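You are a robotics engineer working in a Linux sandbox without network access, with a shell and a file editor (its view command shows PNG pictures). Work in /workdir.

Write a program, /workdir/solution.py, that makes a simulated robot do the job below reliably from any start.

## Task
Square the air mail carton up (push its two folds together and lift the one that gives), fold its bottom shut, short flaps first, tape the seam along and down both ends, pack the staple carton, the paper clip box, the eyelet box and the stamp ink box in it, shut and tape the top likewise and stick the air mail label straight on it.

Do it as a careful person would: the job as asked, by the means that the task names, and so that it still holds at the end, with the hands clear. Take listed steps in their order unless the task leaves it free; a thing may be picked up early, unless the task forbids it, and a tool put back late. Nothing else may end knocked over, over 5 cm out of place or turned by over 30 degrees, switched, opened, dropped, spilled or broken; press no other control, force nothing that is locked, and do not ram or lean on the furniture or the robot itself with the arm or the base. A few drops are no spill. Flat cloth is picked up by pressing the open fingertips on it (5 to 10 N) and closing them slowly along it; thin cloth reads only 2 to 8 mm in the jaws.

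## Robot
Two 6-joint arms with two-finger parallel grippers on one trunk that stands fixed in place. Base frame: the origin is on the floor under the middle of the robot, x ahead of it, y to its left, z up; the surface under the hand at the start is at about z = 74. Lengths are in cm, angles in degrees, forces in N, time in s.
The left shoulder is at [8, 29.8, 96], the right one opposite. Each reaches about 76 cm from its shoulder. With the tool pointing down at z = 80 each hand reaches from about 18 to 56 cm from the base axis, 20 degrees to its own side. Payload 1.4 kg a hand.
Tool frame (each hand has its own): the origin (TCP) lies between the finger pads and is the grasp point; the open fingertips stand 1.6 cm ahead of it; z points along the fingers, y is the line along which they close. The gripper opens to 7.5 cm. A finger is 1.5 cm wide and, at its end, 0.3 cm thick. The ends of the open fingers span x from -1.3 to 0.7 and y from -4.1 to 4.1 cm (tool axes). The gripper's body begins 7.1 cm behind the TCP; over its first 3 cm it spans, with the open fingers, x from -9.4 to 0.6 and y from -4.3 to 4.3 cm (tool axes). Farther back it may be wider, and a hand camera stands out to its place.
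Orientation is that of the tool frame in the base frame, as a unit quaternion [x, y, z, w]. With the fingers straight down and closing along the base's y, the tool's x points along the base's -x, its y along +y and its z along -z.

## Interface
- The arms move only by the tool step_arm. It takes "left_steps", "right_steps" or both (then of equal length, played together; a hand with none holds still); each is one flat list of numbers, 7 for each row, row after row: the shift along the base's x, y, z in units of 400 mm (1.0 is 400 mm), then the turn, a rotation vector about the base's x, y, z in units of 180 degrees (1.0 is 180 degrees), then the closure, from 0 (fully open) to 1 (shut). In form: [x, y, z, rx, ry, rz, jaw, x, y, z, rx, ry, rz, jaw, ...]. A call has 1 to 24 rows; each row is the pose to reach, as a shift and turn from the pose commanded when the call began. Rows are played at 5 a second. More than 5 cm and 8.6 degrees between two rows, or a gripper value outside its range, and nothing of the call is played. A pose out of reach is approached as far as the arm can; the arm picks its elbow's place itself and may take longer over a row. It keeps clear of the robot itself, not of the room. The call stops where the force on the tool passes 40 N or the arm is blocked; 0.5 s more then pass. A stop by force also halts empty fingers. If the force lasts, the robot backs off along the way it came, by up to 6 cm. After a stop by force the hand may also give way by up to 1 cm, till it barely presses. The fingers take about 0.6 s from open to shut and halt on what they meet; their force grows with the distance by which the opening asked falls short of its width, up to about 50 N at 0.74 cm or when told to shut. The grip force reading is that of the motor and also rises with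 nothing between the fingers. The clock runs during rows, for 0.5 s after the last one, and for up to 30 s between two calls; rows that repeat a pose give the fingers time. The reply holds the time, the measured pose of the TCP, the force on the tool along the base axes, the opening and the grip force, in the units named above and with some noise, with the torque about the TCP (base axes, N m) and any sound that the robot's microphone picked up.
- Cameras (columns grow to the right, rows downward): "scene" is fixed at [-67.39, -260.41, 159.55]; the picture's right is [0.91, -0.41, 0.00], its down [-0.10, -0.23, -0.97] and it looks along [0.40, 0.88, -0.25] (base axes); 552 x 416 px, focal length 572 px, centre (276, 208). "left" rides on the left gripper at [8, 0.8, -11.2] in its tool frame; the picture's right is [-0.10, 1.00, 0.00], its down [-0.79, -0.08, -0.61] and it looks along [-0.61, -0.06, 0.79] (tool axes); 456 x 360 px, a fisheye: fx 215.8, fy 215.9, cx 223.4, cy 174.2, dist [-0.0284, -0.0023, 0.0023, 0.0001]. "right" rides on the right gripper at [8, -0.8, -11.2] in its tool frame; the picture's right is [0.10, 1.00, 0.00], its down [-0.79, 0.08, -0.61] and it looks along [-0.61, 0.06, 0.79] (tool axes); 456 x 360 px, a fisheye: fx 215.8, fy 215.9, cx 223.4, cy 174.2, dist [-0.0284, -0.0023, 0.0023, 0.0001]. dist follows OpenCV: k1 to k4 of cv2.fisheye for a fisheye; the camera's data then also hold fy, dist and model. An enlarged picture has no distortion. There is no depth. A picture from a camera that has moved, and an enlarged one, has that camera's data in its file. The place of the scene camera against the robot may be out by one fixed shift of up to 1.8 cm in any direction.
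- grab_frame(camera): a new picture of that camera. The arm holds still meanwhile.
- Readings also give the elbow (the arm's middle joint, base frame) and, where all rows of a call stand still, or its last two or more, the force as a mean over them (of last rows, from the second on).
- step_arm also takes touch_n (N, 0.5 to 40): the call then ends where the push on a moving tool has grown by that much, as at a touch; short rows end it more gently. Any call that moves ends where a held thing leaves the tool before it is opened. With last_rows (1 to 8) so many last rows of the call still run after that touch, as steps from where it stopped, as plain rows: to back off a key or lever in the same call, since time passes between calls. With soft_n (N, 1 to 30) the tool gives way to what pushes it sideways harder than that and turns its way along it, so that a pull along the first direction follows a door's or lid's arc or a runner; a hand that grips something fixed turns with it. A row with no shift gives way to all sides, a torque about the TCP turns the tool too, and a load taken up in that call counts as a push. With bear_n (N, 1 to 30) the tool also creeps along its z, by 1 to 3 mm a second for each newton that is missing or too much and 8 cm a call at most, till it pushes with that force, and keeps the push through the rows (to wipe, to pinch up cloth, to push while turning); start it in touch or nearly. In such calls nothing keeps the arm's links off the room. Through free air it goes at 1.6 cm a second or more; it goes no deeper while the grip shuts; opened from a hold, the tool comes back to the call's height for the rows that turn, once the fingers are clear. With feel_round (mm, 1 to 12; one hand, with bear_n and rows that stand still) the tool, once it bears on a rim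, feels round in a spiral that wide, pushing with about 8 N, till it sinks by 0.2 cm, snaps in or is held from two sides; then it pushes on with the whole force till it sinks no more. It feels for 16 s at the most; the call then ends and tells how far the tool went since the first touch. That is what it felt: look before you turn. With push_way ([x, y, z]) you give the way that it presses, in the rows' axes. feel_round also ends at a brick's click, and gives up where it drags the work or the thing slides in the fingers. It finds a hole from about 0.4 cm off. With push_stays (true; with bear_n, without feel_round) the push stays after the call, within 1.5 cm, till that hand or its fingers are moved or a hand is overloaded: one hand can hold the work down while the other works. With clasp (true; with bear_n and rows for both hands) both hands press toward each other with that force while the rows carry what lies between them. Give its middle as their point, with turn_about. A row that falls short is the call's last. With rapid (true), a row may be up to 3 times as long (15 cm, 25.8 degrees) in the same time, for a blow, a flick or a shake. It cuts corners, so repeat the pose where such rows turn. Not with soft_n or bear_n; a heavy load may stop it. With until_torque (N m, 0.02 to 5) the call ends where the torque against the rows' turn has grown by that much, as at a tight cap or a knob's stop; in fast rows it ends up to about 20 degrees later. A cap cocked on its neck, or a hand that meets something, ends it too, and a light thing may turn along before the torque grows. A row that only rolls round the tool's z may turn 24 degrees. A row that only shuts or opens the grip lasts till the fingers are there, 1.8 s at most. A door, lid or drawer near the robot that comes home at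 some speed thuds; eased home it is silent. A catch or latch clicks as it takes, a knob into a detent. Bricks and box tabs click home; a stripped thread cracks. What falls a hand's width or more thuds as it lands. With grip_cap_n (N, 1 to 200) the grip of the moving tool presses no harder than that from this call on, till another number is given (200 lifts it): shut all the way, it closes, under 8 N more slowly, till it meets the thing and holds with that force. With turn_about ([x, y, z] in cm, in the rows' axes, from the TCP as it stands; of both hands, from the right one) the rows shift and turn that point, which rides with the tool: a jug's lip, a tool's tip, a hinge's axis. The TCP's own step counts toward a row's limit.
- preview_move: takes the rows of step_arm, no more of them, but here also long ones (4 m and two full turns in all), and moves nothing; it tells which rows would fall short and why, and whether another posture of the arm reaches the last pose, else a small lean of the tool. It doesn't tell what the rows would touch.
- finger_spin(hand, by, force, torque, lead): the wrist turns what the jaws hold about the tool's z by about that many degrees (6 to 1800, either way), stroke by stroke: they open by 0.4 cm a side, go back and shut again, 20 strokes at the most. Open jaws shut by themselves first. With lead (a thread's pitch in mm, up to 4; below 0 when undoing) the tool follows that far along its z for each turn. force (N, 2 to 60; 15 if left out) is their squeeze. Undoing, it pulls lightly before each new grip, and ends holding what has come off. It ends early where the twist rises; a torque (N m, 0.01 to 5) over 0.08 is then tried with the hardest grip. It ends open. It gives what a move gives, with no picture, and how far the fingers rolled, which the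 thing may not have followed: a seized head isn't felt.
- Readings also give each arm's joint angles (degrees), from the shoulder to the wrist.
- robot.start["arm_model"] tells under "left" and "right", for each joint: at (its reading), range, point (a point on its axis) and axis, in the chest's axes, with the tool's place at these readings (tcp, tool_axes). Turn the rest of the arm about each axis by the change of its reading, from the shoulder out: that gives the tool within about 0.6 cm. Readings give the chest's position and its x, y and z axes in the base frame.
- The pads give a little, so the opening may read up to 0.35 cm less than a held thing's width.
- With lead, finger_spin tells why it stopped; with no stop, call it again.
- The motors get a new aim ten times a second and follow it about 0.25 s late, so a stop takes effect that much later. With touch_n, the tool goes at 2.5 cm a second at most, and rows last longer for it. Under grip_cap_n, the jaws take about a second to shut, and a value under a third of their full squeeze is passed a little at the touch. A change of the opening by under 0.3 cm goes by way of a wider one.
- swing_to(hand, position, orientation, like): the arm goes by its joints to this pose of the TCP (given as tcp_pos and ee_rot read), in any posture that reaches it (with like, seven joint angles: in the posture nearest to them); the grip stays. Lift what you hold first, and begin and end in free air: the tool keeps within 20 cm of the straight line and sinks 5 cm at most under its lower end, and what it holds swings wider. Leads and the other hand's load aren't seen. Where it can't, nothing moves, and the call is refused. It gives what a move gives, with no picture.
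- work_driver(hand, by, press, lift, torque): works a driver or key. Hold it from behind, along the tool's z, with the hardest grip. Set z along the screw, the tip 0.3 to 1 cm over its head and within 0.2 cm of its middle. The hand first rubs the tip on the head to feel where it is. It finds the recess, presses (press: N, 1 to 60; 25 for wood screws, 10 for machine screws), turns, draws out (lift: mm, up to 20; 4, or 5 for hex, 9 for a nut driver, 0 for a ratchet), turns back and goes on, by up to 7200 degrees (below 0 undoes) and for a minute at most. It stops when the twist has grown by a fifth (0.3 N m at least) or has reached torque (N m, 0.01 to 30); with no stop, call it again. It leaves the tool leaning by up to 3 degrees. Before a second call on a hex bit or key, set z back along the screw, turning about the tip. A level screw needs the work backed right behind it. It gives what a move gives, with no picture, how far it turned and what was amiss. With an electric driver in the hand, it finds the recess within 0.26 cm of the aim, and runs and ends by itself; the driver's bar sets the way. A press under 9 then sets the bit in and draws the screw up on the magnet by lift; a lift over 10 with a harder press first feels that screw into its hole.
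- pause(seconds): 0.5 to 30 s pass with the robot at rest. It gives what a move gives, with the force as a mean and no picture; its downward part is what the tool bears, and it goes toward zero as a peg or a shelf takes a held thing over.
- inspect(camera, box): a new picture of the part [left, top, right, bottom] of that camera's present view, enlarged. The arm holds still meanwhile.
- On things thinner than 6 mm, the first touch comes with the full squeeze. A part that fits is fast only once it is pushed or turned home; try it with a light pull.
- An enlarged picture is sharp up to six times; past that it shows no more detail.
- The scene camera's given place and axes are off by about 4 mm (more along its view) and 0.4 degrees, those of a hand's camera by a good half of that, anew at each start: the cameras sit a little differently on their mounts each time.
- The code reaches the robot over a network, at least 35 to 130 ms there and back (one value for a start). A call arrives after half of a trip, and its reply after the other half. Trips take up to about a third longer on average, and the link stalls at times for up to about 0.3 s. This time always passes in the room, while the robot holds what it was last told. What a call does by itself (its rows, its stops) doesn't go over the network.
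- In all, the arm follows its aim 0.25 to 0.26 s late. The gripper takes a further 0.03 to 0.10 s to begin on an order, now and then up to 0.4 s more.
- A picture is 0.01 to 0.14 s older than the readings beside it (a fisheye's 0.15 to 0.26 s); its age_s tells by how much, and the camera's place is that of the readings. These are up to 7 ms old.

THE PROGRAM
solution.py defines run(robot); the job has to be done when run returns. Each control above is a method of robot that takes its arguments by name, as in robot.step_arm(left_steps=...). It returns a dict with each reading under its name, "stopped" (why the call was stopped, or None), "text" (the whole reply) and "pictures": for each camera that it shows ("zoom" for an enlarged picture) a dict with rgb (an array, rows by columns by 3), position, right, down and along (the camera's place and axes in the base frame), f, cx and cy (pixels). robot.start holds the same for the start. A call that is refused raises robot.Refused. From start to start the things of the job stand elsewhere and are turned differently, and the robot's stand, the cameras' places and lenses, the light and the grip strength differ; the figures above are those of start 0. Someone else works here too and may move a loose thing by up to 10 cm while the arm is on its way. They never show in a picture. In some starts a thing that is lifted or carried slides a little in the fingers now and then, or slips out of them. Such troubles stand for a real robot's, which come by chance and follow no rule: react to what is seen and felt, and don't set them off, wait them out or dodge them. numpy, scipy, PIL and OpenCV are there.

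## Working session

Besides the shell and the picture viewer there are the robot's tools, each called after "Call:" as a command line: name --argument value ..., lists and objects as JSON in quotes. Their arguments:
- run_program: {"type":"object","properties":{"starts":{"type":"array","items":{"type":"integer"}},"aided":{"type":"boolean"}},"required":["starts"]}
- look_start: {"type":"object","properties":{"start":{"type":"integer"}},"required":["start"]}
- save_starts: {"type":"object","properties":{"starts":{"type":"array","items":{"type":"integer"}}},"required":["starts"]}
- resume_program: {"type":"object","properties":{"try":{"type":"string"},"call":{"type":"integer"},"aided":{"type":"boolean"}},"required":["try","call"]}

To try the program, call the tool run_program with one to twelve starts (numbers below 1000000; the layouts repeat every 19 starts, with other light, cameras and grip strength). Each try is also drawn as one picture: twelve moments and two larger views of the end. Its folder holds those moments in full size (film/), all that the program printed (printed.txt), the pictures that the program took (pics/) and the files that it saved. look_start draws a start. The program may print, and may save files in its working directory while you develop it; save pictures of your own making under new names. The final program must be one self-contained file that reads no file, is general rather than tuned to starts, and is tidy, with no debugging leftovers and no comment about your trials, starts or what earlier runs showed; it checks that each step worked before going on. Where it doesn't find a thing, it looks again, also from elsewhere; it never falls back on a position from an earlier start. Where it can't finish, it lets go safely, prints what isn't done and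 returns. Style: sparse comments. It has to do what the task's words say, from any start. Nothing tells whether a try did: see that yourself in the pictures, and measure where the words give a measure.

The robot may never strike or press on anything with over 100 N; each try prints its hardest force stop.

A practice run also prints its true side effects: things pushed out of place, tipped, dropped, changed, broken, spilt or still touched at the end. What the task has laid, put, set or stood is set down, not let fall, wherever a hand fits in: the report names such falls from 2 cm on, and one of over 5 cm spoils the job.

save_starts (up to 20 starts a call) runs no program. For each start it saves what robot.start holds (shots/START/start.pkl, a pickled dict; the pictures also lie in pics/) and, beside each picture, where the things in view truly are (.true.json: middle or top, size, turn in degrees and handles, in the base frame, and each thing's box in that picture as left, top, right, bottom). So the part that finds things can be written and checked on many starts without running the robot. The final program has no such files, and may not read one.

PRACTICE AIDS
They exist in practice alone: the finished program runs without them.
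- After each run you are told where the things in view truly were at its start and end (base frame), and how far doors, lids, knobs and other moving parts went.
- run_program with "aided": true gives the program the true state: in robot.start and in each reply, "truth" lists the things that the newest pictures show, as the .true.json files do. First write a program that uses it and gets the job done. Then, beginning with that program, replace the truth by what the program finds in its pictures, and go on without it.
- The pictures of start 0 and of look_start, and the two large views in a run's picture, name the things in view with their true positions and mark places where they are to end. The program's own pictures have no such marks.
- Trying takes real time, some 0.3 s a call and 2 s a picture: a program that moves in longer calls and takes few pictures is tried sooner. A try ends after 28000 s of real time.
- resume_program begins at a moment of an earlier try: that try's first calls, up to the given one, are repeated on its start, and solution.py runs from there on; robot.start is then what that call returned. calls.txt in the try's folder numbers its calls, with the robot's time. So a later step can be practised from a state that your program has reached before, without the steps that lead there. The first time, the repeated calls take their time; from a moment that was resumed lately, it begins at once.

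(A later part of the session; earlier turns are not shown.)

```bash
cd /workdir && sed -n 146,162p runs/048_start60/log.txt | cut -c1-220; echo; grep -A14 "SEAT" runs/048_start59/log.txt | cut -c1-200 | head -40; sed -n 176,181p runs/048_start60/calls.txt | cut -c1-200
```

```text
[164] SEE gun (49.5 -35.5 76.9) hd 48 UNSURE 0.51/72 0.51/72 0.06/10 0.51/72 ERR(-0.5 -0.1 0.0)(-0.0 0.0 -1.3)
[166] ~spy_seek:3 | l (29.6 31.6 99.5) e(-0.0 -0.1 -0.0) F(-0 -1 -1) w0.0 | r (29.6 -31.6 99.6) e(-0.0 0.1 0.1) F(1 -0 -0) w0.0  bb=52 fb=50 lb=92 lw=87 rb=89
[168] SEE gun (49.6 -35.4 76.9) hd 48 seek2 0.63/112 ERR(-0.5 0.0 0.0)(-0.0 0.0 -1.1)
[170] ~take_gun:5 | r (34.0 -47.8 84.6) e(-0.1 0.0 -0.0) F(-1 0 1) w5.5  bb=52 fb=50 lb=92 lw=87
[171] take_up:4 | r (34.1 -48.0 77.2) e(0.0 -0.2 0.1) F(-1 0 2) w5.5  bb=52 fb=50 lb=92 lw=87
[172] take_up:4 | r (34.0 -47.8 74.5) e(-0.1 -0.0 -0.1) F(0 0 1) w5.5  bb=52 fb=50 lb=92 lw=87
[173] take_up:5 | r (34.0 -47.9 74.5) e(-0.1 -0.0 -0.1) F(-0 0 1) w2.2  bb=52 fb=50 lb=92 lw=87
[175] take_up:9 | r (34.2 -47.7 85.5) e(0.1 0.1 -0.1) F(-0 1 -5) w2.2  bb=52 fb=50 lb=92 lw=87
   [178] STOP stopped in row 16 (right hand): the arm was blocked; the commanded pose is now the measured one
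[178] ~lay_tape:2 | l (29.7 31.6 99.7) e(0.0 0.0 0.0) F(-0 -0 -0) w0.0 | r (56.3 -6.7 112.9) e(0.0 0.0 0.0) F(2 0 -3) w2.2  bb=52 fb=50 lb=92 lw=87 rb=89
   [179] STOP stopped in row 13 (right hand): the arm was blocked; the commanded pose is now the measured one
[179] ~lay_tape:2 | l (29.6 31.7 99.7) e(0.0 0.0 0.0) F(1 0 1) w0.0 | r (57.0 -6.2 115.4) e(0.0 0.0 0.0) F(3 0 -3) w2.2  bb=52 fb=50 lb=92 lw=87 rb=89
   [180] STOP stopped in row 14 (right hand): the arm was blocked; the commanded pose is now the measured one
[180] ~lay_tape:2 | l (29.5 31.6 99.3) e(0.0 0.0 0.0) F(-1 0 -2) w0.0 | r (56.9 -6.3 115.6) e(0.0 0.0 0.0) F(3 1 -3) w2.2  bb=52 fb=50 lb=92 lw=87 rb=89
FAILED Failed('the hands are held up on their way')

SEAT 0.76/106 seen (0.3 -8.5 1.0)(-18.5 0.0 2.7) true (0.4 -11.8 2.1)(-30.0 0.3 0.8)
[167] ~roll_strip:21 | l (36.7 5.5 100.2) e(-0.2 0.1 -0.1) F(-1 1 -1) w7.5  bb=52 fb=50 lb=91 lw=87 rb=94
[169] SEE carton (41.6 1.7 86.1) hd 143  0.93/142 shape(87 47 94 52 93 0 -1 5 -1) ERR(-0.3 0.2 0.0)(0.0 -0.0 -0.5)(-0 -4 3 0 -1 -2 -1 3 -1)
[170] hold_down:1 | l (36.6 5.3 96.5) e(-0.1 -0.0 0.1) F(1 -0 1) w7.5  bb=52 fb=50 lb=91 lw=87 rb=94
[171] hold_down:3 | l (35.5 6.2 92.7) e(-1.2 0.8 -1.0) r(2 3 0) F(-1 1 9) w7.5  bb=77 fb=76 lb=91 lw=87 rb=94
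[172] hold_down:3 | l (35.4 6.3 91.8) e(-1.2 0.8 -1.0) r(3 3 0) F(-2 2 14) w5.0  bb=90 fb=90 lb=90 lw=87 rb=94
[173] hold_down:3 | l (35.5 6.1 91.7) e(-1.2 0.7 -0.2) F(-5 3 19) w3.2  bb=90 fb=90 lb=91 lw=87 rb=94
[174] SEE carton (41.6 2.1 86.1) hd 143  0.83/116 shape(87 89 94 89 93 0 -1 5 -1) ERR(-0.4 0.4 0.0)(0.0 -0.0 -0.3)(0 -1 3 -1 -0 -0 -1 3 -1)
[175] roll:1 | r (55.7 -8.7 107.2) e(-0.3 0.1 0.4) F(1 0 -3) w2.2  bb=90 fb=90 lb=91 lw=87 rb=94
   GUN (-13.1 -3.9 -3.2) tilt 1 side -12 blade (-15.4 -3.5 -2.1)
[178] roll:1 | r (43.6 0.3 111.9) e(0.2 -0.4 -0.6) F(1 0 3) w2.2  bb=90 fb=90 lb=91 lw=87 rb=94
   GUN (-2.3 -3.3 1.2) tilt 13 side -11 blade (-4.2 -2.9 2.9)
[179] pin:1 | l (36.4 5.6 96.3) e(-0.3 -0.2 -0.1) F(0 -1 -1) w3.2  bb=90 fb=53 lb=91 lw=89 rb=94
[180] pin:2 | l (39.6 10.6 94.3) e(-0.0 0.0 -0.1) F(-2 -0 -0) w0.0  bb=90 fb=53 lb=91 lw=89 rb=94
[181] pin:3 | l (39.7 10.7 91.8) e(0.1 0.2 0.0) F(1 -0 12) w0.0  bb=90 fb=53 lb=91 lw=89 rb=94
--
SEAT 0.52/85 seen (0.3 0.5 0.0)(1.7 -0.6 -1.2) true (0.6 -0.6 -0.3)(0.0 -0.2 -2.4)
[249] ~roll_strip:21 | l (36.8 5.5 100.4) e(-0.0 0.1 -0.0) F(-0 0 -0) w7.5  bb=53 fb=53 lb=91 lw=87 rb=94
[251] SEE carton (41.6 1.7 86.1) hd 143  0.92/136 shape(87 49 94 53 93 -1 -1 11 -1) ERR(-0.3 0.2 0.0)(0.0 -0.0 -0.1)(0 -3 3 -0 -0 -2 -1 10 -1)
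[252] hold_down:1 | l (36.6 5.5 96.4) e(-0.0 0.1 -0.0) F(1 -0 1) w7.5  bb=53 fb=53 lb=91 lw=87 rb=94
[253] hold_down:3 | l (35.5 6.4 92.6) e(-1.1 0.9 -1.1) r(2 3 0) F(-0 0 9) w7.4  bb=78 fb=79 lb=91 lw=87 rb=94
[254] hold_down:3 | l (35.4 6.4 91.8) e(-1.2 0.9 -1.0) r(3 3 -0) F(-1 2 15) w5.1  bb=90 fb=90 lb=91 lw=87 rb=94
[255] hold_down:3 | l (35.4 6.1 91.8) e(-1.2 0.7 -0.2) r(2 3 -0) F(-4 4 18) w3.2  bb=90 fb=90 lb=91 lw=87 rb=94
[256] SEE carton (41.6 2.0 86.1) hd 143  0.84/116 shape(87 89 94 89 93 -1 -1 11 -1) ERR(-0.5 0.3 0.0)(0.1 0.1 -0.4)(0 -1 3 -1 -0 -0 -1 10 -1)
[257] roll:1 | r (56.9 -7.2 107.3) e(-0.1 -0.1 0.3) F(-0 1 -2) w2.2  bb=90 fb=90 lb=91 lw=87 rb=94
   GUN (-13.1 -0.9 -4.0) tilt 0 side -2 blade (-15.3 -0.8 -2.7)
   [258] heard: rip, rip
   [259] heard: rip
   [260] heard: rip, rip
[260] roll:1 | r (44.9 2.2 112.4) e(0.3 -0.3 -0.3) F(2 0 2) w2.2  bb=90 fb=90 lb=91 lw=87 rb=94
   GUN (-2.1 -0.6 0.9) tilt 12 side -1 blade (-4.1 -0.6 2.6)
--
SEAT 0.56/91 seen (0.4 -0.1 0.2)(-0.5 -0.8 -1.7) true (0.6 -0.3 -0.1)(0.1 -0.0 1.0)
[454] ~roll_strip:21 | l (37.7 6.3 93.5) e(-0.0 -0.0 -0.0) F(-0 0 1) w7.5  bt=53 fb=90 ft=52 lb=90 lt=89 lw=87 rt=91
[456] SEE carton (42.1 2.1 79.3) hd 137  0.92/135 shape(88 85 93 81 93 51 94 49 93) ERR(-0.2 0.2 0.0)(0.2 0.2 -0.3)(0 -5 4 -9 3 -1 5 -3 2)
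[457] hold_down:1 | l (37.6 6.3 89.5) e(0.0 -0.1 -0.0) F(1 0 1) w7.5  bt=53 fb=90 ft=52 lb=90 lt=89 lw=87 rt=91
[458] hold_down:3 | l (36.2 7.2 85.7) e(-1.3 0.8 -1.1) r(3 3 0) F(-0 1 9) w7.5  bb=90 bt=76 fb=90 ft=78 lb=90 lt=89 lw=87
[459] hold_down:3 | l (36.1 7.3 84.9) e(-1.4 0.9 -1.1) r(2 3 0) F(-3 1 15) w5.0  bb=90 bt=90 fb=90 ft=90 lb=90 lt=90 lw=87
[460] hold_down:3 | l (36.3 7.3 84.8) e(-1.2 0.9 -0.2) r(2 3 0) F(-5 5 20) w3.2  bb=90 bt=90 fb=90 ft=90 lb=90 lt=90 lw=87
[461] SEE carton (42.1 2.4 79.3) hd 137  0.82/118 shape(88 85 93 81 93 89 94 89 93) ERR(-0.3 0.5 0.1)(0.1 0.1 -0.0)(0 -5 4 -9 3 -1 4 -1 2)
176 304.5 s step_arm
177 308.5 s step_arm
178 312.7 s step_arm
179 316.6 s step_arm
180 320.6 s step_arm
```

```bash
cd /workdir && ls -t dev | head -12; ls -t /tmp/*.py | head; sed -n '/^class Fit/,/^def find/p' src/d_eyes.py
```

```text
r3.py
r2.py
dry.py
e30.py
bench1.py
sv.py
snap_38
snap_42
turns.py
tape2.py
pack3.py
pack2.py
/tmp/t2.py
/tmp/t4.py
/tmp/t3.py
/tmp/t1.py
/tmp/t.py
/tmp/e.py
/tmp/t15.py
/tmp/sub.py
/tmp/t14.py
/tmp/t13.py
class Fit:
    """Moves things, each within its spreads, and cameras, within their doubt, till outlines and pictures agree."""

    def __init__(self, things, spreads, views, reaches=(20, 14, 9, 6, 4, 3), doubt=None, twists=0):
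        doubt = np.diag(np.tile(VIEW_DOUBT, len(views)) ** 2) if doubt is None else doubt
        spreads = [np.pad(np.array(s, float), (0, 6 + len(t.shape) - len(s))) for s, t in zip(spreads, things)]
        starts = np.cumsum([0] + [len(s) for s in spreads] + [6] * len(views))
        parts = [slice(a, b) for a, b in zip(starts, starts[1:])]
        prior = block_diag(np.diag(np.maximum(np.concatenate(spreads), 1e-4) ** -2), np.linalg.inv(doubt))
        x = np.zeros(starts[-1])
        x[starts[len(things)]:] = twists
        for reach in reaches:
            rows, misses, owners = [np.zeros((0, len(x)))], [[]], [[]]
            for i, first in enumerate(things):
                thing = first.stepped(x[parts[i]])
                boxes = thing.boxes()
                bends = {k: thing.stepped(np.eye(len(spreads[i]))[k]).boxes() - boxes
                         for k in np.flatnonzero(spreads[i]) if k > 5}
                for part, view in zip(parts[len(things):], views):
                    view = view.moved(x[part])
                    which, local, points, out = view.outline(thing.colours, boxes)
                    if len(which) < 4:
                        continue
                    miss = view.edges(thing.colours[which], points, out, reach)
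                    normal, row = out / (out ** 2).sum(axis=1)[:, None], np.zeros((len(which), len(x)))
                    row[:, part] = -np.hstack([normal, np.radians(np.cross(points - view.pose.p, normal))])
                    row[:, starts[i]:starts[i] + 6] = np.hstack([normal, np.radians(np.cross(points - thing.pose.p, normal))])
                    for k, bend in bends.items():
                        row[:, starts[i] + k] = np.einsum("ni,nij,nj->n", normal, bend[which], np.c_[local, np.ones(len(local))])
                    seen = np.isfinite(miss)
                    rows.append(row[seen])
                    misses.append(miss[seen])
                    owners.append(np.full(seen.sum(), i))
            rows, misses, owners = np.vstack(rows), np.concatenate(misses), np.concatenate(owners)
            step = np.zeros(len(x))
            for slack in (1.2, 0.6, 0.35, 0.25):
                weights = 0.5 / (1 + ((misses - rows @ step) / max(slack * reach, 1.0)) ** 2) ** 2
                information = rows.T @ (rows * weights[:, None]) + prior
                step = np.linalg.solve(information, rows.T @ (weights * misses) - prior @ x)
            x = x + step
        close = np.abs(misses - rows @ step) < 1.5
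        self.things = [thing.stepped(x[part]) for thing, part in zip(things, parts)]
        self.twists = x[starts[len(things)]:]
        self.errors = [np.sqrt(np.diag(np.linalg.inv(information)))[part] for part in parts[:len(things)]]
        self.counts = [close[owners == i].sum() for i in range(len(things))]
        self.shares = [count / ((owners == i).sum() + 2) for i, count in enumerate(self.counts)]
        self.thing, self.error, self.count, self.share = self.things[0], self.errors[0], self.counts[0], self.shares[0]
        self.sure = all(n >= 14 and share >= t.sure for t, n, share in zip(things, self.counts, self.shares))


def probed(views, spots, R, probes):
    """For each spot, how well all probes (points, colours) of a thing that stands there meet their colours."""
    score = np.zeros(len(spots))
    for view in views:
        shares = []
        for points, colours in probes:
            pixels = view.pixels(spots[:, None] + np.array(points, float) @ R.T)
            inside = np.all((pixels > 0) & (pixels < np.array(view.rgb.shape[1::-1]) - 1), axis=2)
            shares.append(np.mean(inside * np.max([view.read(view.masks[c], pixels) for c in colours], axis=0), axis=1))
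        score += np.prod(shares, axis=0)
    return score


def find(thing, spread, views, radius, yaws, step=1.5, tries=3, doubt=None):
```

```bash
cd /workdir && for f in /tmp/t4.py /tmp/t3.py /tmp/t2.py; do echo "## $f"; head -c 1800 $f; echo; done; sed -n '1,/^class Fit/p' src/d_eyes.py; sed -n '/^def find/,$p' src/d_eyes.py
```

```text
## /tmp/t4.py
import glob,pickle,collections
for d in sorted(glob.glob('/workdir/runs/048_start*')):
    seq=collections.defaultdict(list)
    for f in sorted(glob.glob(d+'/w_*.pkl')):
        T=pickle.load(open(f,'rb'))['truth']
        for n in ('front top flap','back top flap','left top flap','right top flap'):
            if n in T and T[n]['now']<30:
                v=round(T[n]['now'],1)
                if not seq[n] or abs(seq[n][-1][1]-v)>.35: seq[n].append((f.split('/')[-1][2:5]+f.split('/')[-1][5:12],v))
    print(d[-2:],'; '.join(n[0]+': '+' '.join('%s=%s'%(a,b) for a,b in s[1:]) for n,s in seq.items() if len(s)>1)[:330])

## /tmp/t3.py
exec(open('/workdir/dev/sv.py').read())
from scipy.optimize import least_squares
def true_gun(t, G0):
    def G(x): return Pose(G0.p + x[:3], turn(x[3:]) @ G0.R)
    def res(x):
        g = G(x)
        return np.r_[g @ (-14.25, 5.3, 0) - t["centre"], g @ (-23.68, 3.66, 0) - t["handles"][0], .17 * (np.degrees(np.arccos(g.R[2, 2])) - t.get("tilt", 0)), .01 * x[3:]]
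    return G(least_squares(res, np.zeros(6)).x)
def true_c(T):
    names = [w + s for w in ("front", "left", "back", "right") for s in (" wall", " bottom flap", " top flap")]
    if "left wall" not in T: return None
    shape = [T["left wall"]["now"]] + [T.get(w + s, {}).get("now", 0) for s in (" bottom flap", " top flap") for w in ("front", "left", "back", "right")]
    m=[(b[:,3],T[n]['centre']) for n,b in zip(names,carton_boxes(shape)) if n in T and 'centre' in T[n]]
    if len(m)<4: return None
    mine,seen=map(np.array,zip(*m)); R=Rotation.align_vectors(seen - seen.mean(0), mine - mine.mean(0))[0].as_matrix()
    return CARTON.at(Pose(seen.mean(0) - R @ mine.mean(0), R), shape)
cases=[]
for d in sorted(glob.glob('/workdir/runs/048_start*')):
    run=d.split('/')[-1]; R=wfiles(run,'*seat_in_hand_r'); L=wfiles(run,'*roll_strip_l')
    for r in R:
        l=[f for f in L if f.split('/')[-1]>r.split('/')[-1]][0]
        cases.append((run[-2:],wload(l),wload(r)))

def trial(r,colour,both,show=False):
    E=[];ims=[]
    for name,l,rv in cases:
        hand=l.d['hands']['right']; G0=hand@BACKWARD.inv()
        l.balls=l.balls[:len(hand_balls('left',7.5))-6]
        base=Thing(lambda _:drum(ROLL,r,4.8,10),[colour]*10)
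        def seat(s): return Pose((s[0],s[3],s[1]),rot(Y,s[2]))@BACKWARD.inv()
        T=Thing(lambda s:base.at(seat(s)).boxes(),[colour]*10,0.5)
        fits=[Fit([T.at(hand,(0,0,a,0))],[(0,)*6+(1
## /tmp/t2.py
exec(open('/workdir/dev/sv.py').read())
ims=[]
F=wfiles('048_start70','*put_in_l'); print([f[-18:-4] for f in F])
ims=[show(wload(f),.85) for f in F[:8]]
sheet(ims,4)



# ---------------------------------------------------------------- fitting things to pictures

EDGES = np.array([np.roll((0, a, b), k) for k in range(3) for a in (-1, 1) for b in (-1, 1)], float)
EDGE_WAYS = np.repeat(np.eye(3), 4, axis=0)
VIEW_DOUBT = vec(0.15, 0.15, 0.15, 0.25, 0.25, 0.25)
GRAIN = 0.12


def shades(rgb):
    """Warmth, greenness and lightness of each pixel, as logarithms."""
    r, g, b = np.moveaxis(np.log(cv2.GaussianBlur(rgb.astype(np.float32), (0, 0), 0.8) + 6), 2, 0)
    return r - b, g - (r + b) / 2, (r + g + b) / 3


def colour_cast(rgb):
    warm, green, light = shades(rgb)
    cast = (-0.06, 0.02)
    for _ in range(3):
        grey = (np.abs(warm - cast[0]) < 0.17) & (np.abs(green - cast[1]) < 0.08) & (light > 3.3)
        weight = np.exp(light[grey]) ** 2
        cast = [np.average(shade[grey], weights=weight) for shade in (warm, green)]
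    return cast


def entry(boxes, eye, rays):
    """How far along each ray each box begins; infinite where it is missed."""
    inverse = np.linalg.inv(boxes[:, :, :3])
    start = np.einsum("bij,bj->bi", inverse, eye - boxes[:, :, 3])
    way = np.einsum("bij,nj->nbi", inverse, rays) + 1e-12
    near, far = (-np.sign(way) - start) / way, (np.sign(way) - start) / way
    near, far = near.max(axis=2), far.min(axis=2)
    return np.where((near < far) & (far > 0), near, np.inf)


class View:
    """A picture, its colour classes, its camera, and the balls that may hide things from it."""

    def __init__(self, picture, cast, balls=NOTHING):
        self.lens, self.balls = picture, balls
        self.pose = Pose(picture["position"], np.column_stack([picture[k] for k in ("right", "down", "along")]))
        self.rgb = picture["rgb"]
        warm, green, light = shades(picture["rgb"])
        warm, green = warm - cast[0], green - cast[1]
        table = (warm < -0.18) & (warm > -0.6) & (np.abs(green) < 0.1) & (light > 3.3)
        level = np.median(light[table]) if table.sum() > 300 else 4.4
        lit, plain = light > 2.9, np.abs(green) < 0.12
        self.masks = {"table": table & (light > level - 0.6),
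                      "card": lit & (warm > 0.2) & (green < 0.06 + 0.2 * warm),
                      "orange": lit & (warm > 0.8) & (green > -0.08) & (green < 0.22 * warm),
                      "yellow": (warm > 0.55) & (green > 0.25 * warm) & (light > level - 0.7),
                      "green": lit & (green > 0.16) & (warm < 0.15), "purple": lit & (green < -0.16) & (warm < 0.05),
                      "red": lit & (green < -0.16) & (warm > 0.35), "blue": lit & (warm < -0.62),
                      "white": (light > level + 0.2) & (np.abs(warm) < 0.35),
                      "dark": light < level + 0.2, "black": plain & (light < level - 0.45) & (np.abs(warm) < 0.16) | ~lit}
        self.masks = {name: mask * np.uint8(255) for name, mask in self.masks.items()}
        self.masks["paper"] = cv2.morphologyEx(self.masks["white"], cv2.MORPH_CLOSE, np.ones((7, 7), np.uint8))

    def pixels(self, points):
        x, y, z = np.moveaxis((points - self.pose.p) @ self.pose.R, -1, 0)
        lens = self.lens
        if lens.get("model") == "fisheye":
            r = np.hypot(x, y) + 1e-9
            angle = np.minimum(np.arctan2(r, z), 1.5)
            scale = angle * np.polyval([*lens["dist"][::-1], 1], angle ** 2) / r
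        else:
            scale = 1 / np.maximum(z, 1e-3)
        return np.stack([lens["cx"] + lens["f"] * x * scale, lens["cy"] + lens["f"] * y * scale], -1)

    def rays(self, pixels):
        lens = self.lens
        xy = (np.array(pixels, float) - (lens["cx"], lens["cy"])) / lens["f"]
        r = np.linalg.norm(xy, axis=-1, keepdims=True) + 1e-9
        angle = np.arctan(r)
        if lens.get("model") == "fisheye":
            for _ in range(4):
                angle = r / np.polyval([*lens["dist"][::-1], 1], angle ** 2)
        return np.concatenate([xy / r * np.sin(angle), np.cos(angle)], -1) @ self.pose.R.T

    def read(self, image, pixels):
        pixels = pixels.astype(np.float32)
        values = cv2.remap(image, pixels[..., 0], pixels[..., 1], cv2.INTER_LINEAR, borderMode=cv2.BORDER_REPLICATE)
        return values / 255

    def shows(self, points):
        """Which points lie in the picture with no part of the robot before them."""
        pixels, rays = self.pixels(points), points - self.pose.p
        depth = np.linalg.norm(rays, axis=1)
        inside = np.all((pixels > 2) & (pixels < np.array(self.rgb.shape[1::-1]) - 3), axis=1)
        if self.lens.get("model") == "fisheye":
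            inside &= np.linalg.norm(pixels - (self.lens["cx"], self.lens["cy"]), axis=1) < 218
        offsets = self.balls[:, :3] - self.pose.p
        along = (rays / depth[:, None]) @ offsets.T
        hit = ((offsets ** 2).sum(axis=1) - along ** 2 < self.balls[:, 3] ** 2) & (along > 0) & (along < depth[:, None] + 1)
        return inside & ~hit.any(axis=1)

    def outline(self, colours, boxes, spacing=5):
        """Points on the thing's visible outline: box number, place in that box, point, and a pixel's step outward."""
        eye = self.pose.p
        seen_from = np.einsum("bij,bj->bi", np.linalg.inv(boxes[:, :, :3]), eye - boxes[:, :, 3])
        which, edge = np.nonzero((seen_from[:, None] * EDGES > 1).sum(axis=2) == 1)
        ways = np.einsum("nij,nj->ni", boxes[which, :, :3], EDGE_WAYS[edge])
        rays = np.einsum("nij,nj->ni", boxes[which, :, :3], EDGES[edge]) + boxes[which, :, 3] - eye
        span = 2 * self.lens["f"] * np.linalg.norm(np.cross(ways, rays), axis=1) / (rays ** 2).sum(axis=1)
        count = np.minimum(np.round(span / spacing + 0.1), 40).astype(int)
        t = np.concatenate([(2 * np.arange(n) + 1) / max(n, 1) - 1 for n in count] + [[]])
        which, edge, ways = (np.repeat(a, count, axis=0) for a in (which, edge, ways))
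        local = EDGES[edge] + t[:, None] * EDGE_WAYS[edge]
        arms = np.einsum("nij,nj->ni", boxes[which, :, :3], local)
        points = arms + boxes[which, :, 3]
        out = np.cross(ways, points - eye)
        grain = np.maximum(np.linalg.norm(points - eye, axis=1) / self.lens["f"], GRAIN)
        out *= (np.sign((out * arms).sum(axis=1)) * grain / np.linalg.norm(out, axis=1))[:, None]
        hits = entry(boxes, eye, points + 0.7 * out - eye)
        alike = colours[which][:, None] == colours
        keep = ~(np.isfinite(hits) & (alike | (hits < 0.985))).any(axis=1) & self.shows(points)
        return which[keep], local[keep], points[keep], out[keep]

    def edges(self, colours, points, out, reach):
        """How many pixels outward each point's colour ends: very many if nowhere, not a number if it is hidden."""
        steps = np.arange(-reach - 4, reach + 5)
        pixels = self.pixels(points[:, None] + steps[:, None] * out[:, None])
        inside = np.zeros(pixels.shape[:2])
        for colour in set(colours):
            inside[colours == colour] = self.read(self.masks[colour], pixels[colours == colour])
        sums = np.cumsum(inside, axis=1)
        drop = (2 * sums[:, 3:-5] - sums[:, :-8] - sums[:, 6:-2]) / 3
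        best = np.argmax(drop * (1 - 0.35 * np.abs(steps[4:-4]) / reach), axis=1)
        rows = np.arange(len(points))
        rgb = self.read(self.rgb, pixels)[rows[:, None], best[:, None] + np.arange(8)]
        near, far = rgb[:, :2].mean(axis=1), rgb[:, 6:].mean(axis=1)
        share = np.einsum("nki,ni->nk", rgb[:, 1:7] - far[:, None], near - far) / (((near - far) ** 2).sum(axis=1)[:, None] + 1e-5)
        found = steps[4:-4][best] - 3.5 + np.clip(share, -0.2, 1.2).sum(axis=1)
        dark = self.read(self.masks["black"], pixels)[rows[:, None], best[:, None] + np.arange(5, 8)].mean(axis=1)
        hidden = (dark > 0.5) & (colours != "white") | ~self.shows(points + (found + 2)[:, None] * out)
        return np.where(drop[rows, best] < 0.55, 1e3, np.where(hidden, np.nan, found))

    def moved(self, by):
        view = copy.copy(self)
        view.pose = Pose(self.pose.p + by[:3], turn(by[3:]) @ self.pose.R)
        return view


class Fit:
def find(thing, spread, views, radius, yaws, step=1.5, tries=3, doubt=None):
    """The best fit of the thing within the radius of its pose, turned by one of the yaws."""
    marks = np.arange(-(radius // step), radius // step + 1) * step
    spots = thing.pose.p + [(x, y, 0) for x in marks for y in marks if np.hypot(x, y) <= radius]
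    spots = spots[(spots[:, 0] > 10) & (spots[:, 0] < 95)]
    turns = [rot(Z, yaw) @ thing.pose.R for yaw in yaws]
    probes = thing.probes or [(np.concatenate([b[:, 3] + 0.7 * EDGES[::3] @ b[:, :3].T for b in thing.build(thing.shape)]),
                               thing.colours[:1])]
    if len(spots) > 400:
        spots = spots[np.argsort(-np.max([probed(views, spots, R, probes) for R in turns[::3]], axis=0))[:200]]
    scores = np.array([probed(views, spots, R, probes) for R in turns])
    fits = []
    for _ in range(tries):
        k, i = np.unravel_index(np.argmax(scores), scores.shape)
        fits.append(Fit([thing.at(Pose(spots[i], turns[k]))], [spread], views, doubt=doubt))
        scores[np.ix_(np.abs(wrap(np.array(yaws) - yaws[k])) < 25, np.linalg.norm(spots - spots[i], axis=1) < 4)] = -1e9
        if fits[-1].share > 0.85:
            break
    return max(fits, key=lambda fit: fit.count * fit.share)


def locate(thing, spread, views, radius, yaws):
    """The thing's fit where it should be, or else the best one round about."""
    fit = Fit([thing], [spread], views)
    return fit if fit.sure or not radius else find(thing, spread, views, radius, yaws)


class Eyes:
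    """Takes pictures and sets their cameras where they truly are."""

    def __init__(self, arms):
        self.arms, pictures = arms, arms.robot.start["pictures"]
        self.casts = {camera: colour_cast(picture["rgb"]) for camera, picture in pictures.items()}
        self.mounts = {h: arms.read(h).inv() @ View(pictures[h], self.casts[h]).pose for h in HANDS}

    def view(self, hand, held=NOTHING):
        for _ in range(4):
            view = View(self.arms.robot.grab_frame(camera=hand)["pictures"][hand], self.casts[hand])
            view.hand, view.tool = hand, view.pose @ self.mounts[hand].inv()
            if view.tool.near(self.arms.read(hand), 0.3, 0.3):
                break
            self.arms.wait(0.7)
        other = arm_balls(OTHER[hand], self.arms.pose(OTHER[hand]), self.arms.width(OTHER[hand]))
        view.others = np.vstack([other, held]) + (0, 0, 0, 1)
        view.fingers = hand_balls(hand, round(self.arms.width(hand), 1))[6:] + (0, 0, 0, 0.6)
        return self.righted(view)

    def righted(self, view):
        flaws, view = self.arms.flaws[view.hand], copy.copy(view)
        tool = flaws.true(view.tool)
        view.pose = tool @ self.mounts[view.hand] @ flaws.seat
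        view.balls = np.vstack([placed(tool, view.fingers), view.others])
        return view

    def calibrate(self, things, spreads, views, reaches):
        """Fits the things together with both arms' flaws."""
        arms = self.arms
        known = np.concatenate([arms.flaws[h].values for h in HANDS])
        arms.flaws = {h: Flaws(h) for h in HANDS}
        views = [self.righted(view) for view in views]
        levers = np.vstack([np.kron([view.hand == h for h in HANDS], arms.flaws[view.hand].levers(view.tool, view.pose))
                            for view in views])
        variances = np.tile(Flaws.SPREAD, 2) ** 2
        doubt = levers * variances @ levers.T + 0.4 * np.diag(np.tile(VIEW_DOUBT, len(views)) ** 2)
        fit = Fit(things, spreads, views, reaches, doubt, levers @ known)
        values = variances * (levers.T @ np.linalg.solve(doubt, fit.twists))
        arms.flaws = {h: Flaws(h, part) for h, part in zip(HANDS, np.split(values, 2))}
        arms.want = {h: arms.pose(h) for h in HANDS}
        return fit
```

```bash
cd /workdir && tail -c +1750 /tmp/t3.py; cat dev/sv.py | head -60; cat dev/dry.py
```

```text
        fits=[Fit([T.at(hand,(0,0,a,0))],[(0,)*6+(1.5,0.5,12,.2)],[l,rv] if both else [rv],(30,20,14,9,6,4,3)) for a in (0,-20,20,-40)]
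        f=max(fits,key=lambda f:f.share); G=hand@seat(f.thing.shape)
        c=l.d['things']['carton']; c=Fit([c],[LOOSE],[l]).thing; tc=true_c({**rv.d['truth'],**l.d['truth']}); t=l.d['truth'].get('blue tape gun') or rv.d['truth']['blue tape gun']
        if tc is None: continue
        seen=lid_of(c).inv()@G; true=lid_of(tc).inv()@true_gun(t,G0); nom=lid_of(c).inv()@G0
        E.append(np.r_[seen.p-true.p,nom.p-true.p])
        if show: print(name,'%.2f/%d'%(f.share,f.count),fits.index(f),seen.p-true.p,nom.p-true.p,f.thing.shape)
    E=np.array(E); print(r,colour,both,'mean',E[1:].mean(0),'sd',E[1:].std(0),E[0,:3])
trial(5.5,'card',False,True)
for r,c,b in ((5.33,'card',0),(5.6,'card',0),(5.5,'card',1)): trial(r,c,b)
import sys,glob,pickle,time
for f in sorted(glob.glob('/workdir/src/[a-y]*.py')): exec(compile(open(f).read(),f,'exec'))
np.set_printoptions(precision=2,suppress=True,linewidth=220)
def true_things(T):
    out={}
    t=T['inside']; y=t['yaw']
    R=np.column_stack([flat(y+180),Z,flat(y+90)])
    out['carton']=CARTON.at(Pose(vec(*t['top'][:2],74.38+7)+4.5*flat(y+90),R),[T['left wall']['now']]+[0]*8)
    t=T['blue tape gun']; R=rot(Z,t['yaw']); out['gun']=GUN.at(Pose(vec(*t['centre'])+R@vec(14.25,-5.3,0),R))
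    t=T['air mail label']; out['label']=LABEL.at(Pose(t['centre'],rot(Z,t['yaw']+90)))
    for n in BOXES:
        if n in T: t=T[n]; out[n]=small_box(n).at(Pose((*t['centre'][:2],74),rot(Z,t['yaw'])))
    return out
class Bot:
    def __init__(s,start): s.start=start
def load(k):
    d=pickle.load(open(glob.glob('/workdir/runs/04[34]_start%d/survey.pkl'%(k+19))[0],'rb'))
    A=Arms(Bot(d['start'])); E=Eyes(A); views=[]
    for v in d['views']:
        pic=dict(v['pic']); pic['rgb']=cv2.imdecode(pic['rgb'],1); h=v['hand']
        w=View(pic,E.casts[h]); w.hand,w.tool,w.others,w.fingers=h,w.pose@E.mounts[h].inv(),v['others'],v['fingers']
        views.append(E.righted(w))
    return A,E,views,d
def draw(v,things,reach=4,k=2):
    im=cv2.resize(v.rgb.astype(np.uint8)[:,:,::-1],None,fx=k,fy=k,interpolation=cv2.INTER_CUBIC)
    for t in things:
        w,l,P,o=v.outline(t.colours,t.boxes(),4)
        if not len(w): continue
        e=v.edges(t.colours[w],P,o,reach)
        for p,x in zip(v.pixels(P),e): cv2.circle(im,tuple(int(a) for a in ((p+.5)*k-.5)*16),16,(0,255,0) if abs(x)<1.2 else (255,0,255) if np.isnan(x) else (0,0,255) if x>99 else (0,255,255),-1,cv2.LINE_AA,4)
    return im
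def sheet(ims,cols,name='/workdir/pics/m.png'):
    ims=list(ims); ims+=[ims[0]*0]*(-len(ims)%cols)
    cv2.imwrite(name,np.vstack([np.hstack(ims[i:i+cols]) for i in range(0,len(ims),cols)]))
def load2(k):
    A,E,V,d=load(k); th,fl=pickle.load(open('/workdir/dev/sv/sv%d.pkl'%k,'rb')); A.flaws={h:Flaws(h,fl[h]) for h in HANDS}
    return A,E,[E.righted(v) for v in V],d,{n:(Pose(p,R),s) for n,p,R,s in th}
PAL={"table":(120,80,40),"card":(90,150,200),"orange":(0,120,255),"yellow":(0,255,255),"green":(0,200,0),"purple":(200,0,150),"red":(0,0,255),"blue":(255,0,0),"white":(255,255,255),"black":(30,30,30)}
def classes(v):
    im=np.full(v.rgb.shape,128,np.uint8)
    for n,c in PAL.items(): im[v.masks[n]>0]=c
    return im
def crop(im,v,p,r=60,k=1):
    u=(v.pixels(np.array(p,float))*k).astype(int); im=np.pad(im,((2000,2000),(2000,2000),(0,0))) if False else cv2.copyMakeBorder(im,r*k,r*k,r*k,r*k,0)
    u=np.clip(u,0,np.array(im.shape[1::-1])-2*r*k); return im[u[1]:u[1]+2*r*k,u[0]:u[0]+2*r*k]
def _unpack(o):
    if isinstance(o,tuple) and o and isinstance(o[0],str):
        if o[0]=="__pose__": return Pose(o[1],o[2])
        if o[0]=="__flaws__": return Flaws(o[1],o[2])
        if o[0]=="__thing__": return (FLAT_CARTON if o[3]=="carton" and o[2][0]<20 else {"carton":CARTON,"gun":GUN,"label":LABEL,"poster":POSTER,**{n:small_box(n) for n in BOXES}}[o[3]]).at(_unpack(o[1]),o[2])
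    if isinstance(o,dict): return {k:_unpack(v) for k,v in o.items()}
    if isinstance(o,(list,tuple)): return type(o)(_unpack(v) for v in o)
    return o
def wfiles(run,pat='*'): return sorted(glob.glob('/workdir/runs/%s/w_%s.pkl'%(run,pat)))
def wload(f):
    d=_unpack(pickle.load(open(f,'rb'))); v=View(dict(d['lens'],rgb=cv2.imdecode(d['lens']['rgb'],1)),d['cast'],d['balls']); v.pose=d['pose']; v.hand=d['hand']; v.d=d; v.name=f.split('/')[-1][2:-4]; v.run=f.split('/')[-2]
    return v
def show(v,k=1,txt=None):
    im=cv2.resize(v.rgb[:,:,::-1],None,fx=k,fy=k,interpolation=cv2.INTER_CUBIC); cv2.putText(im,txt or v.run[4:]+' '+v.name,(2,12),0,.42,(0,255,255),1); return im
"""Geometry dry run: perfect arms, vision stubbed. Prints the tightest spots of each step.  dry.py last layouts..."""
import os,sys
os.makedirs('/tmp/dry_start%d'%os.getpid(),exist_ok=True); os.chdir('/tmp/dry_start%d'%os.getpid())
exec(open('/workdir/dev/sv.py').read()); exec(compile(open('/workdir/src/z_dev.py').read(),'z_dev','exec'))
from scipy.spatial.transform import Rotation as Ro
class Fake:
    class Refused(Exception): pass
    def __init__(s,start): s.start=start; s.s=dict(start,text='',stopped=None); s.n=0; s.t=0
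    def step_arm(s,**k):
        for h in HANDS:
            if h+'_steps' in k:
                r=np.array(k[h+'_steps']).reshape(-1,7); n=len(r); assert n<=24
                s.s[h+'_gripper_width']=7.5*(1-r[-1,6]) or HELD[h]
        s.t+=n/5+.6; s.n+=1
        return dict(s.s)
    def pause(s,seconds): s.t+=seconds; s.n+=1; return dict(s.s)
HELD={'left':4.0,'right':2.0}
worst={}
SNAPS.clear()
def dry_move(self,left=None,right=None,**k):
    who=caller().split(':')[0] if not os.environ.get('LINES') else caller()
    trav='travel' in (sys._getframe(1).f_code.co_name,sys._getframe(2).f_code.co_name)
    start=dict(self.want); why=_move(self,left,right,**k); b=BENCH[0]
    paths={h:[w[0] if isinstance(w,tuple) else w for w in (p if isinstance(p,list) else [p])] for h,p in zip(HANDS,(left,right)) if p is not None}
    if trav: paths={h:p[-1:] for h,p in paths.items()}
    obs={**b.room.fixed,**{n:t.boxes() for n,t in b.things.items() if n!='carton'},'robot':FIXTURES}
    def note(what,v,lim):
        if v<lim: worst[who,what]=min(worst.get((who,what),99),v)
    for i in range(max(map(len,paths.values()))):
        now={h:paths[h][min(i,len(paths[h])-1)] if h in paths else self.want[h] for h in HANDS}
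        balls={h:b.room.balls(h,now[h]) for h in HANDS}
        note('arms',apart(*balls.values()),1.5)
        for h in paths:
            if 'carton' in b.things and not who.startswith('put_in'): note(h[0]+'-armcarton',clear_of(balls[h][6:26],b.things['carton'].boxes()),.8)
            note(h[0]+'-margin',margin(h,now[h]),float(os.environ.get('M',10)))
            for n,o in obs.items():
                if who.split(':')[0] in ('take_up','let_go','put_in','draw_near','set_down','open_flat','slide_flat') and (n=='table' or n in b.things and np.linalg.norm(b.things[n].pose@((-21,3,0) if n=='gun' else (0,0,0))-now[h].p)<6 or who.startswith('draw') and n in BOXES): continue
                note(h[0]+'-'+n.split()[0],clear_of(balls[h][6:],np.array(o)),1.5)
    return why
Arms.move=dry_move
Arms.pose=lambda s,h: s.want[h] if hasattr(s,'want') else s.flaws[h].true(s.read(h))
Bench.see,Bench.seek=_see,_seek
class FakeFit:
    sure=True; share=1.0
def locate(thing,spread,views,*a):
    f=FakeFit(); f.thing=thing
    n=sum(len(v.outline(thing.colours,thing.boxes())[0]) for v in views)
    g=sys._getframe(1)
    while g.f_code.co_name in ('see','seek','hover','<genexpr>'): g=g.f_back
    if n<(60 if len(thing.colours)==12 else 25): worst[g.f_code.co_name,'sees']=min(worst.get((g.f_code.co_name,'sees'),999),n)
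    return f
def view(s,h,held=NOTHING):
    r=s.arms.robot; r.t+=.1; r.n+=1; r.pics=getattr(r,'pics',0)+1
    v=copy.copy([w for w in V if w.hand==h][0]); tool=s.arms.want[h]; v.pose=tool@s.mounts[h]
    v.balls=np.vstack([placed(tool,hand_balls(h,round(s.arms.opening[h],1))[6:]+(0,0,0,.6)),np.vstack([arm_balls(OTHER[h],s.arms.want[OTHER[h]],s.arms.opening[OTHER[h]]),held])+(0,0,0,1)])
    return v
Eyes.view=view
holds=lambda bench,hand,width: True
def seek_box(bench,name): pass
def check_flaps(bench,pair):
    bench.look_from(LOOKOUTS[0]); return flaps(bench,pair)
_n=[0]
def in_carton(*a):
    _n[0]+=1; return _n[0]%2==0
seat_in_hand=lambda b,g: g
def taped(b):
    b.look_from(LOOKOUTS[0]); return True
class Fit:
    sure=True; share=1.; count=1
    def __init__(s,t,*a): s.thing=t[0]
_tp=taping_place
def taping_place(b):
    p=_tp(b); INFO.append('tape'+fmt((*p.p[:2],heading(p.R[:,0])),0)); return p
_lp=label_plan
def label_plan(b):
    r=_lp(b); g,_,lid=r; INFO.append('label skew %.0f pitch %.0f hd %.0f'%(heading(g.R[:,2]),-np.degrees(np.arcsin(g.R[2,2])),heading(lid.R[:,0]))); return r
INFO=[]
if os.path.exists('/workdir/dev/dry_patch.py'): exec(open('/workdir/dev/dry_patch.py').read())
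for k in map(int,sys.argv[2:]):
    A,E,V,d,F=load2(k); bot=Fake(d['start']); b=BENCH[0]=Bench(bot); worst.clear(); INFO.clear(); t0=time.process_time()
    for n,(p,s) in F.items(): b.things[n]=(FLAT_CARTON if n=='carton' else KINDS[n]).at(p)
    b.map_table(V[:8]); b.arms.want=dict(HOME); msg=''
    try:
        for words,step in STEPS[1:int(sys.argv[1])+1]: step(b)
    except Failed as e: msg='FAILED %s: %s @%s'%(words,e,[f.name for f in traceback.extract_tb(e.__traceback__)][2:])
    print(k,'near %d spot %.0f'%(b.near,b.spot[0]),'park',fmt((b.gun_park@ROLL)[:2],0),round(heading(b.gun_park.R[:,0])),'t=%.0f n=%d pics=%d cpu=%.0f'%(bot.t,bot.n,bot.pics,time.process_time()-t0),*INFO,msg)
    by={}
    if os.environ.get('FROM'): [worst.pop(k) for k in list(worst) if k[0].split(':')[0] in ('open_flat','slide_flat','fold_short','fold_long') and ('arm' in k[1] or 'feeder' in k[1])]
    for (who,what),v in worst.items(): by.setdefault(who,[]).append('%s %.1f'%(what,v))
    if by: print('    '+'; '.join(w+': '+', '.join(v) for w,v in by.items()),flush=True)
```

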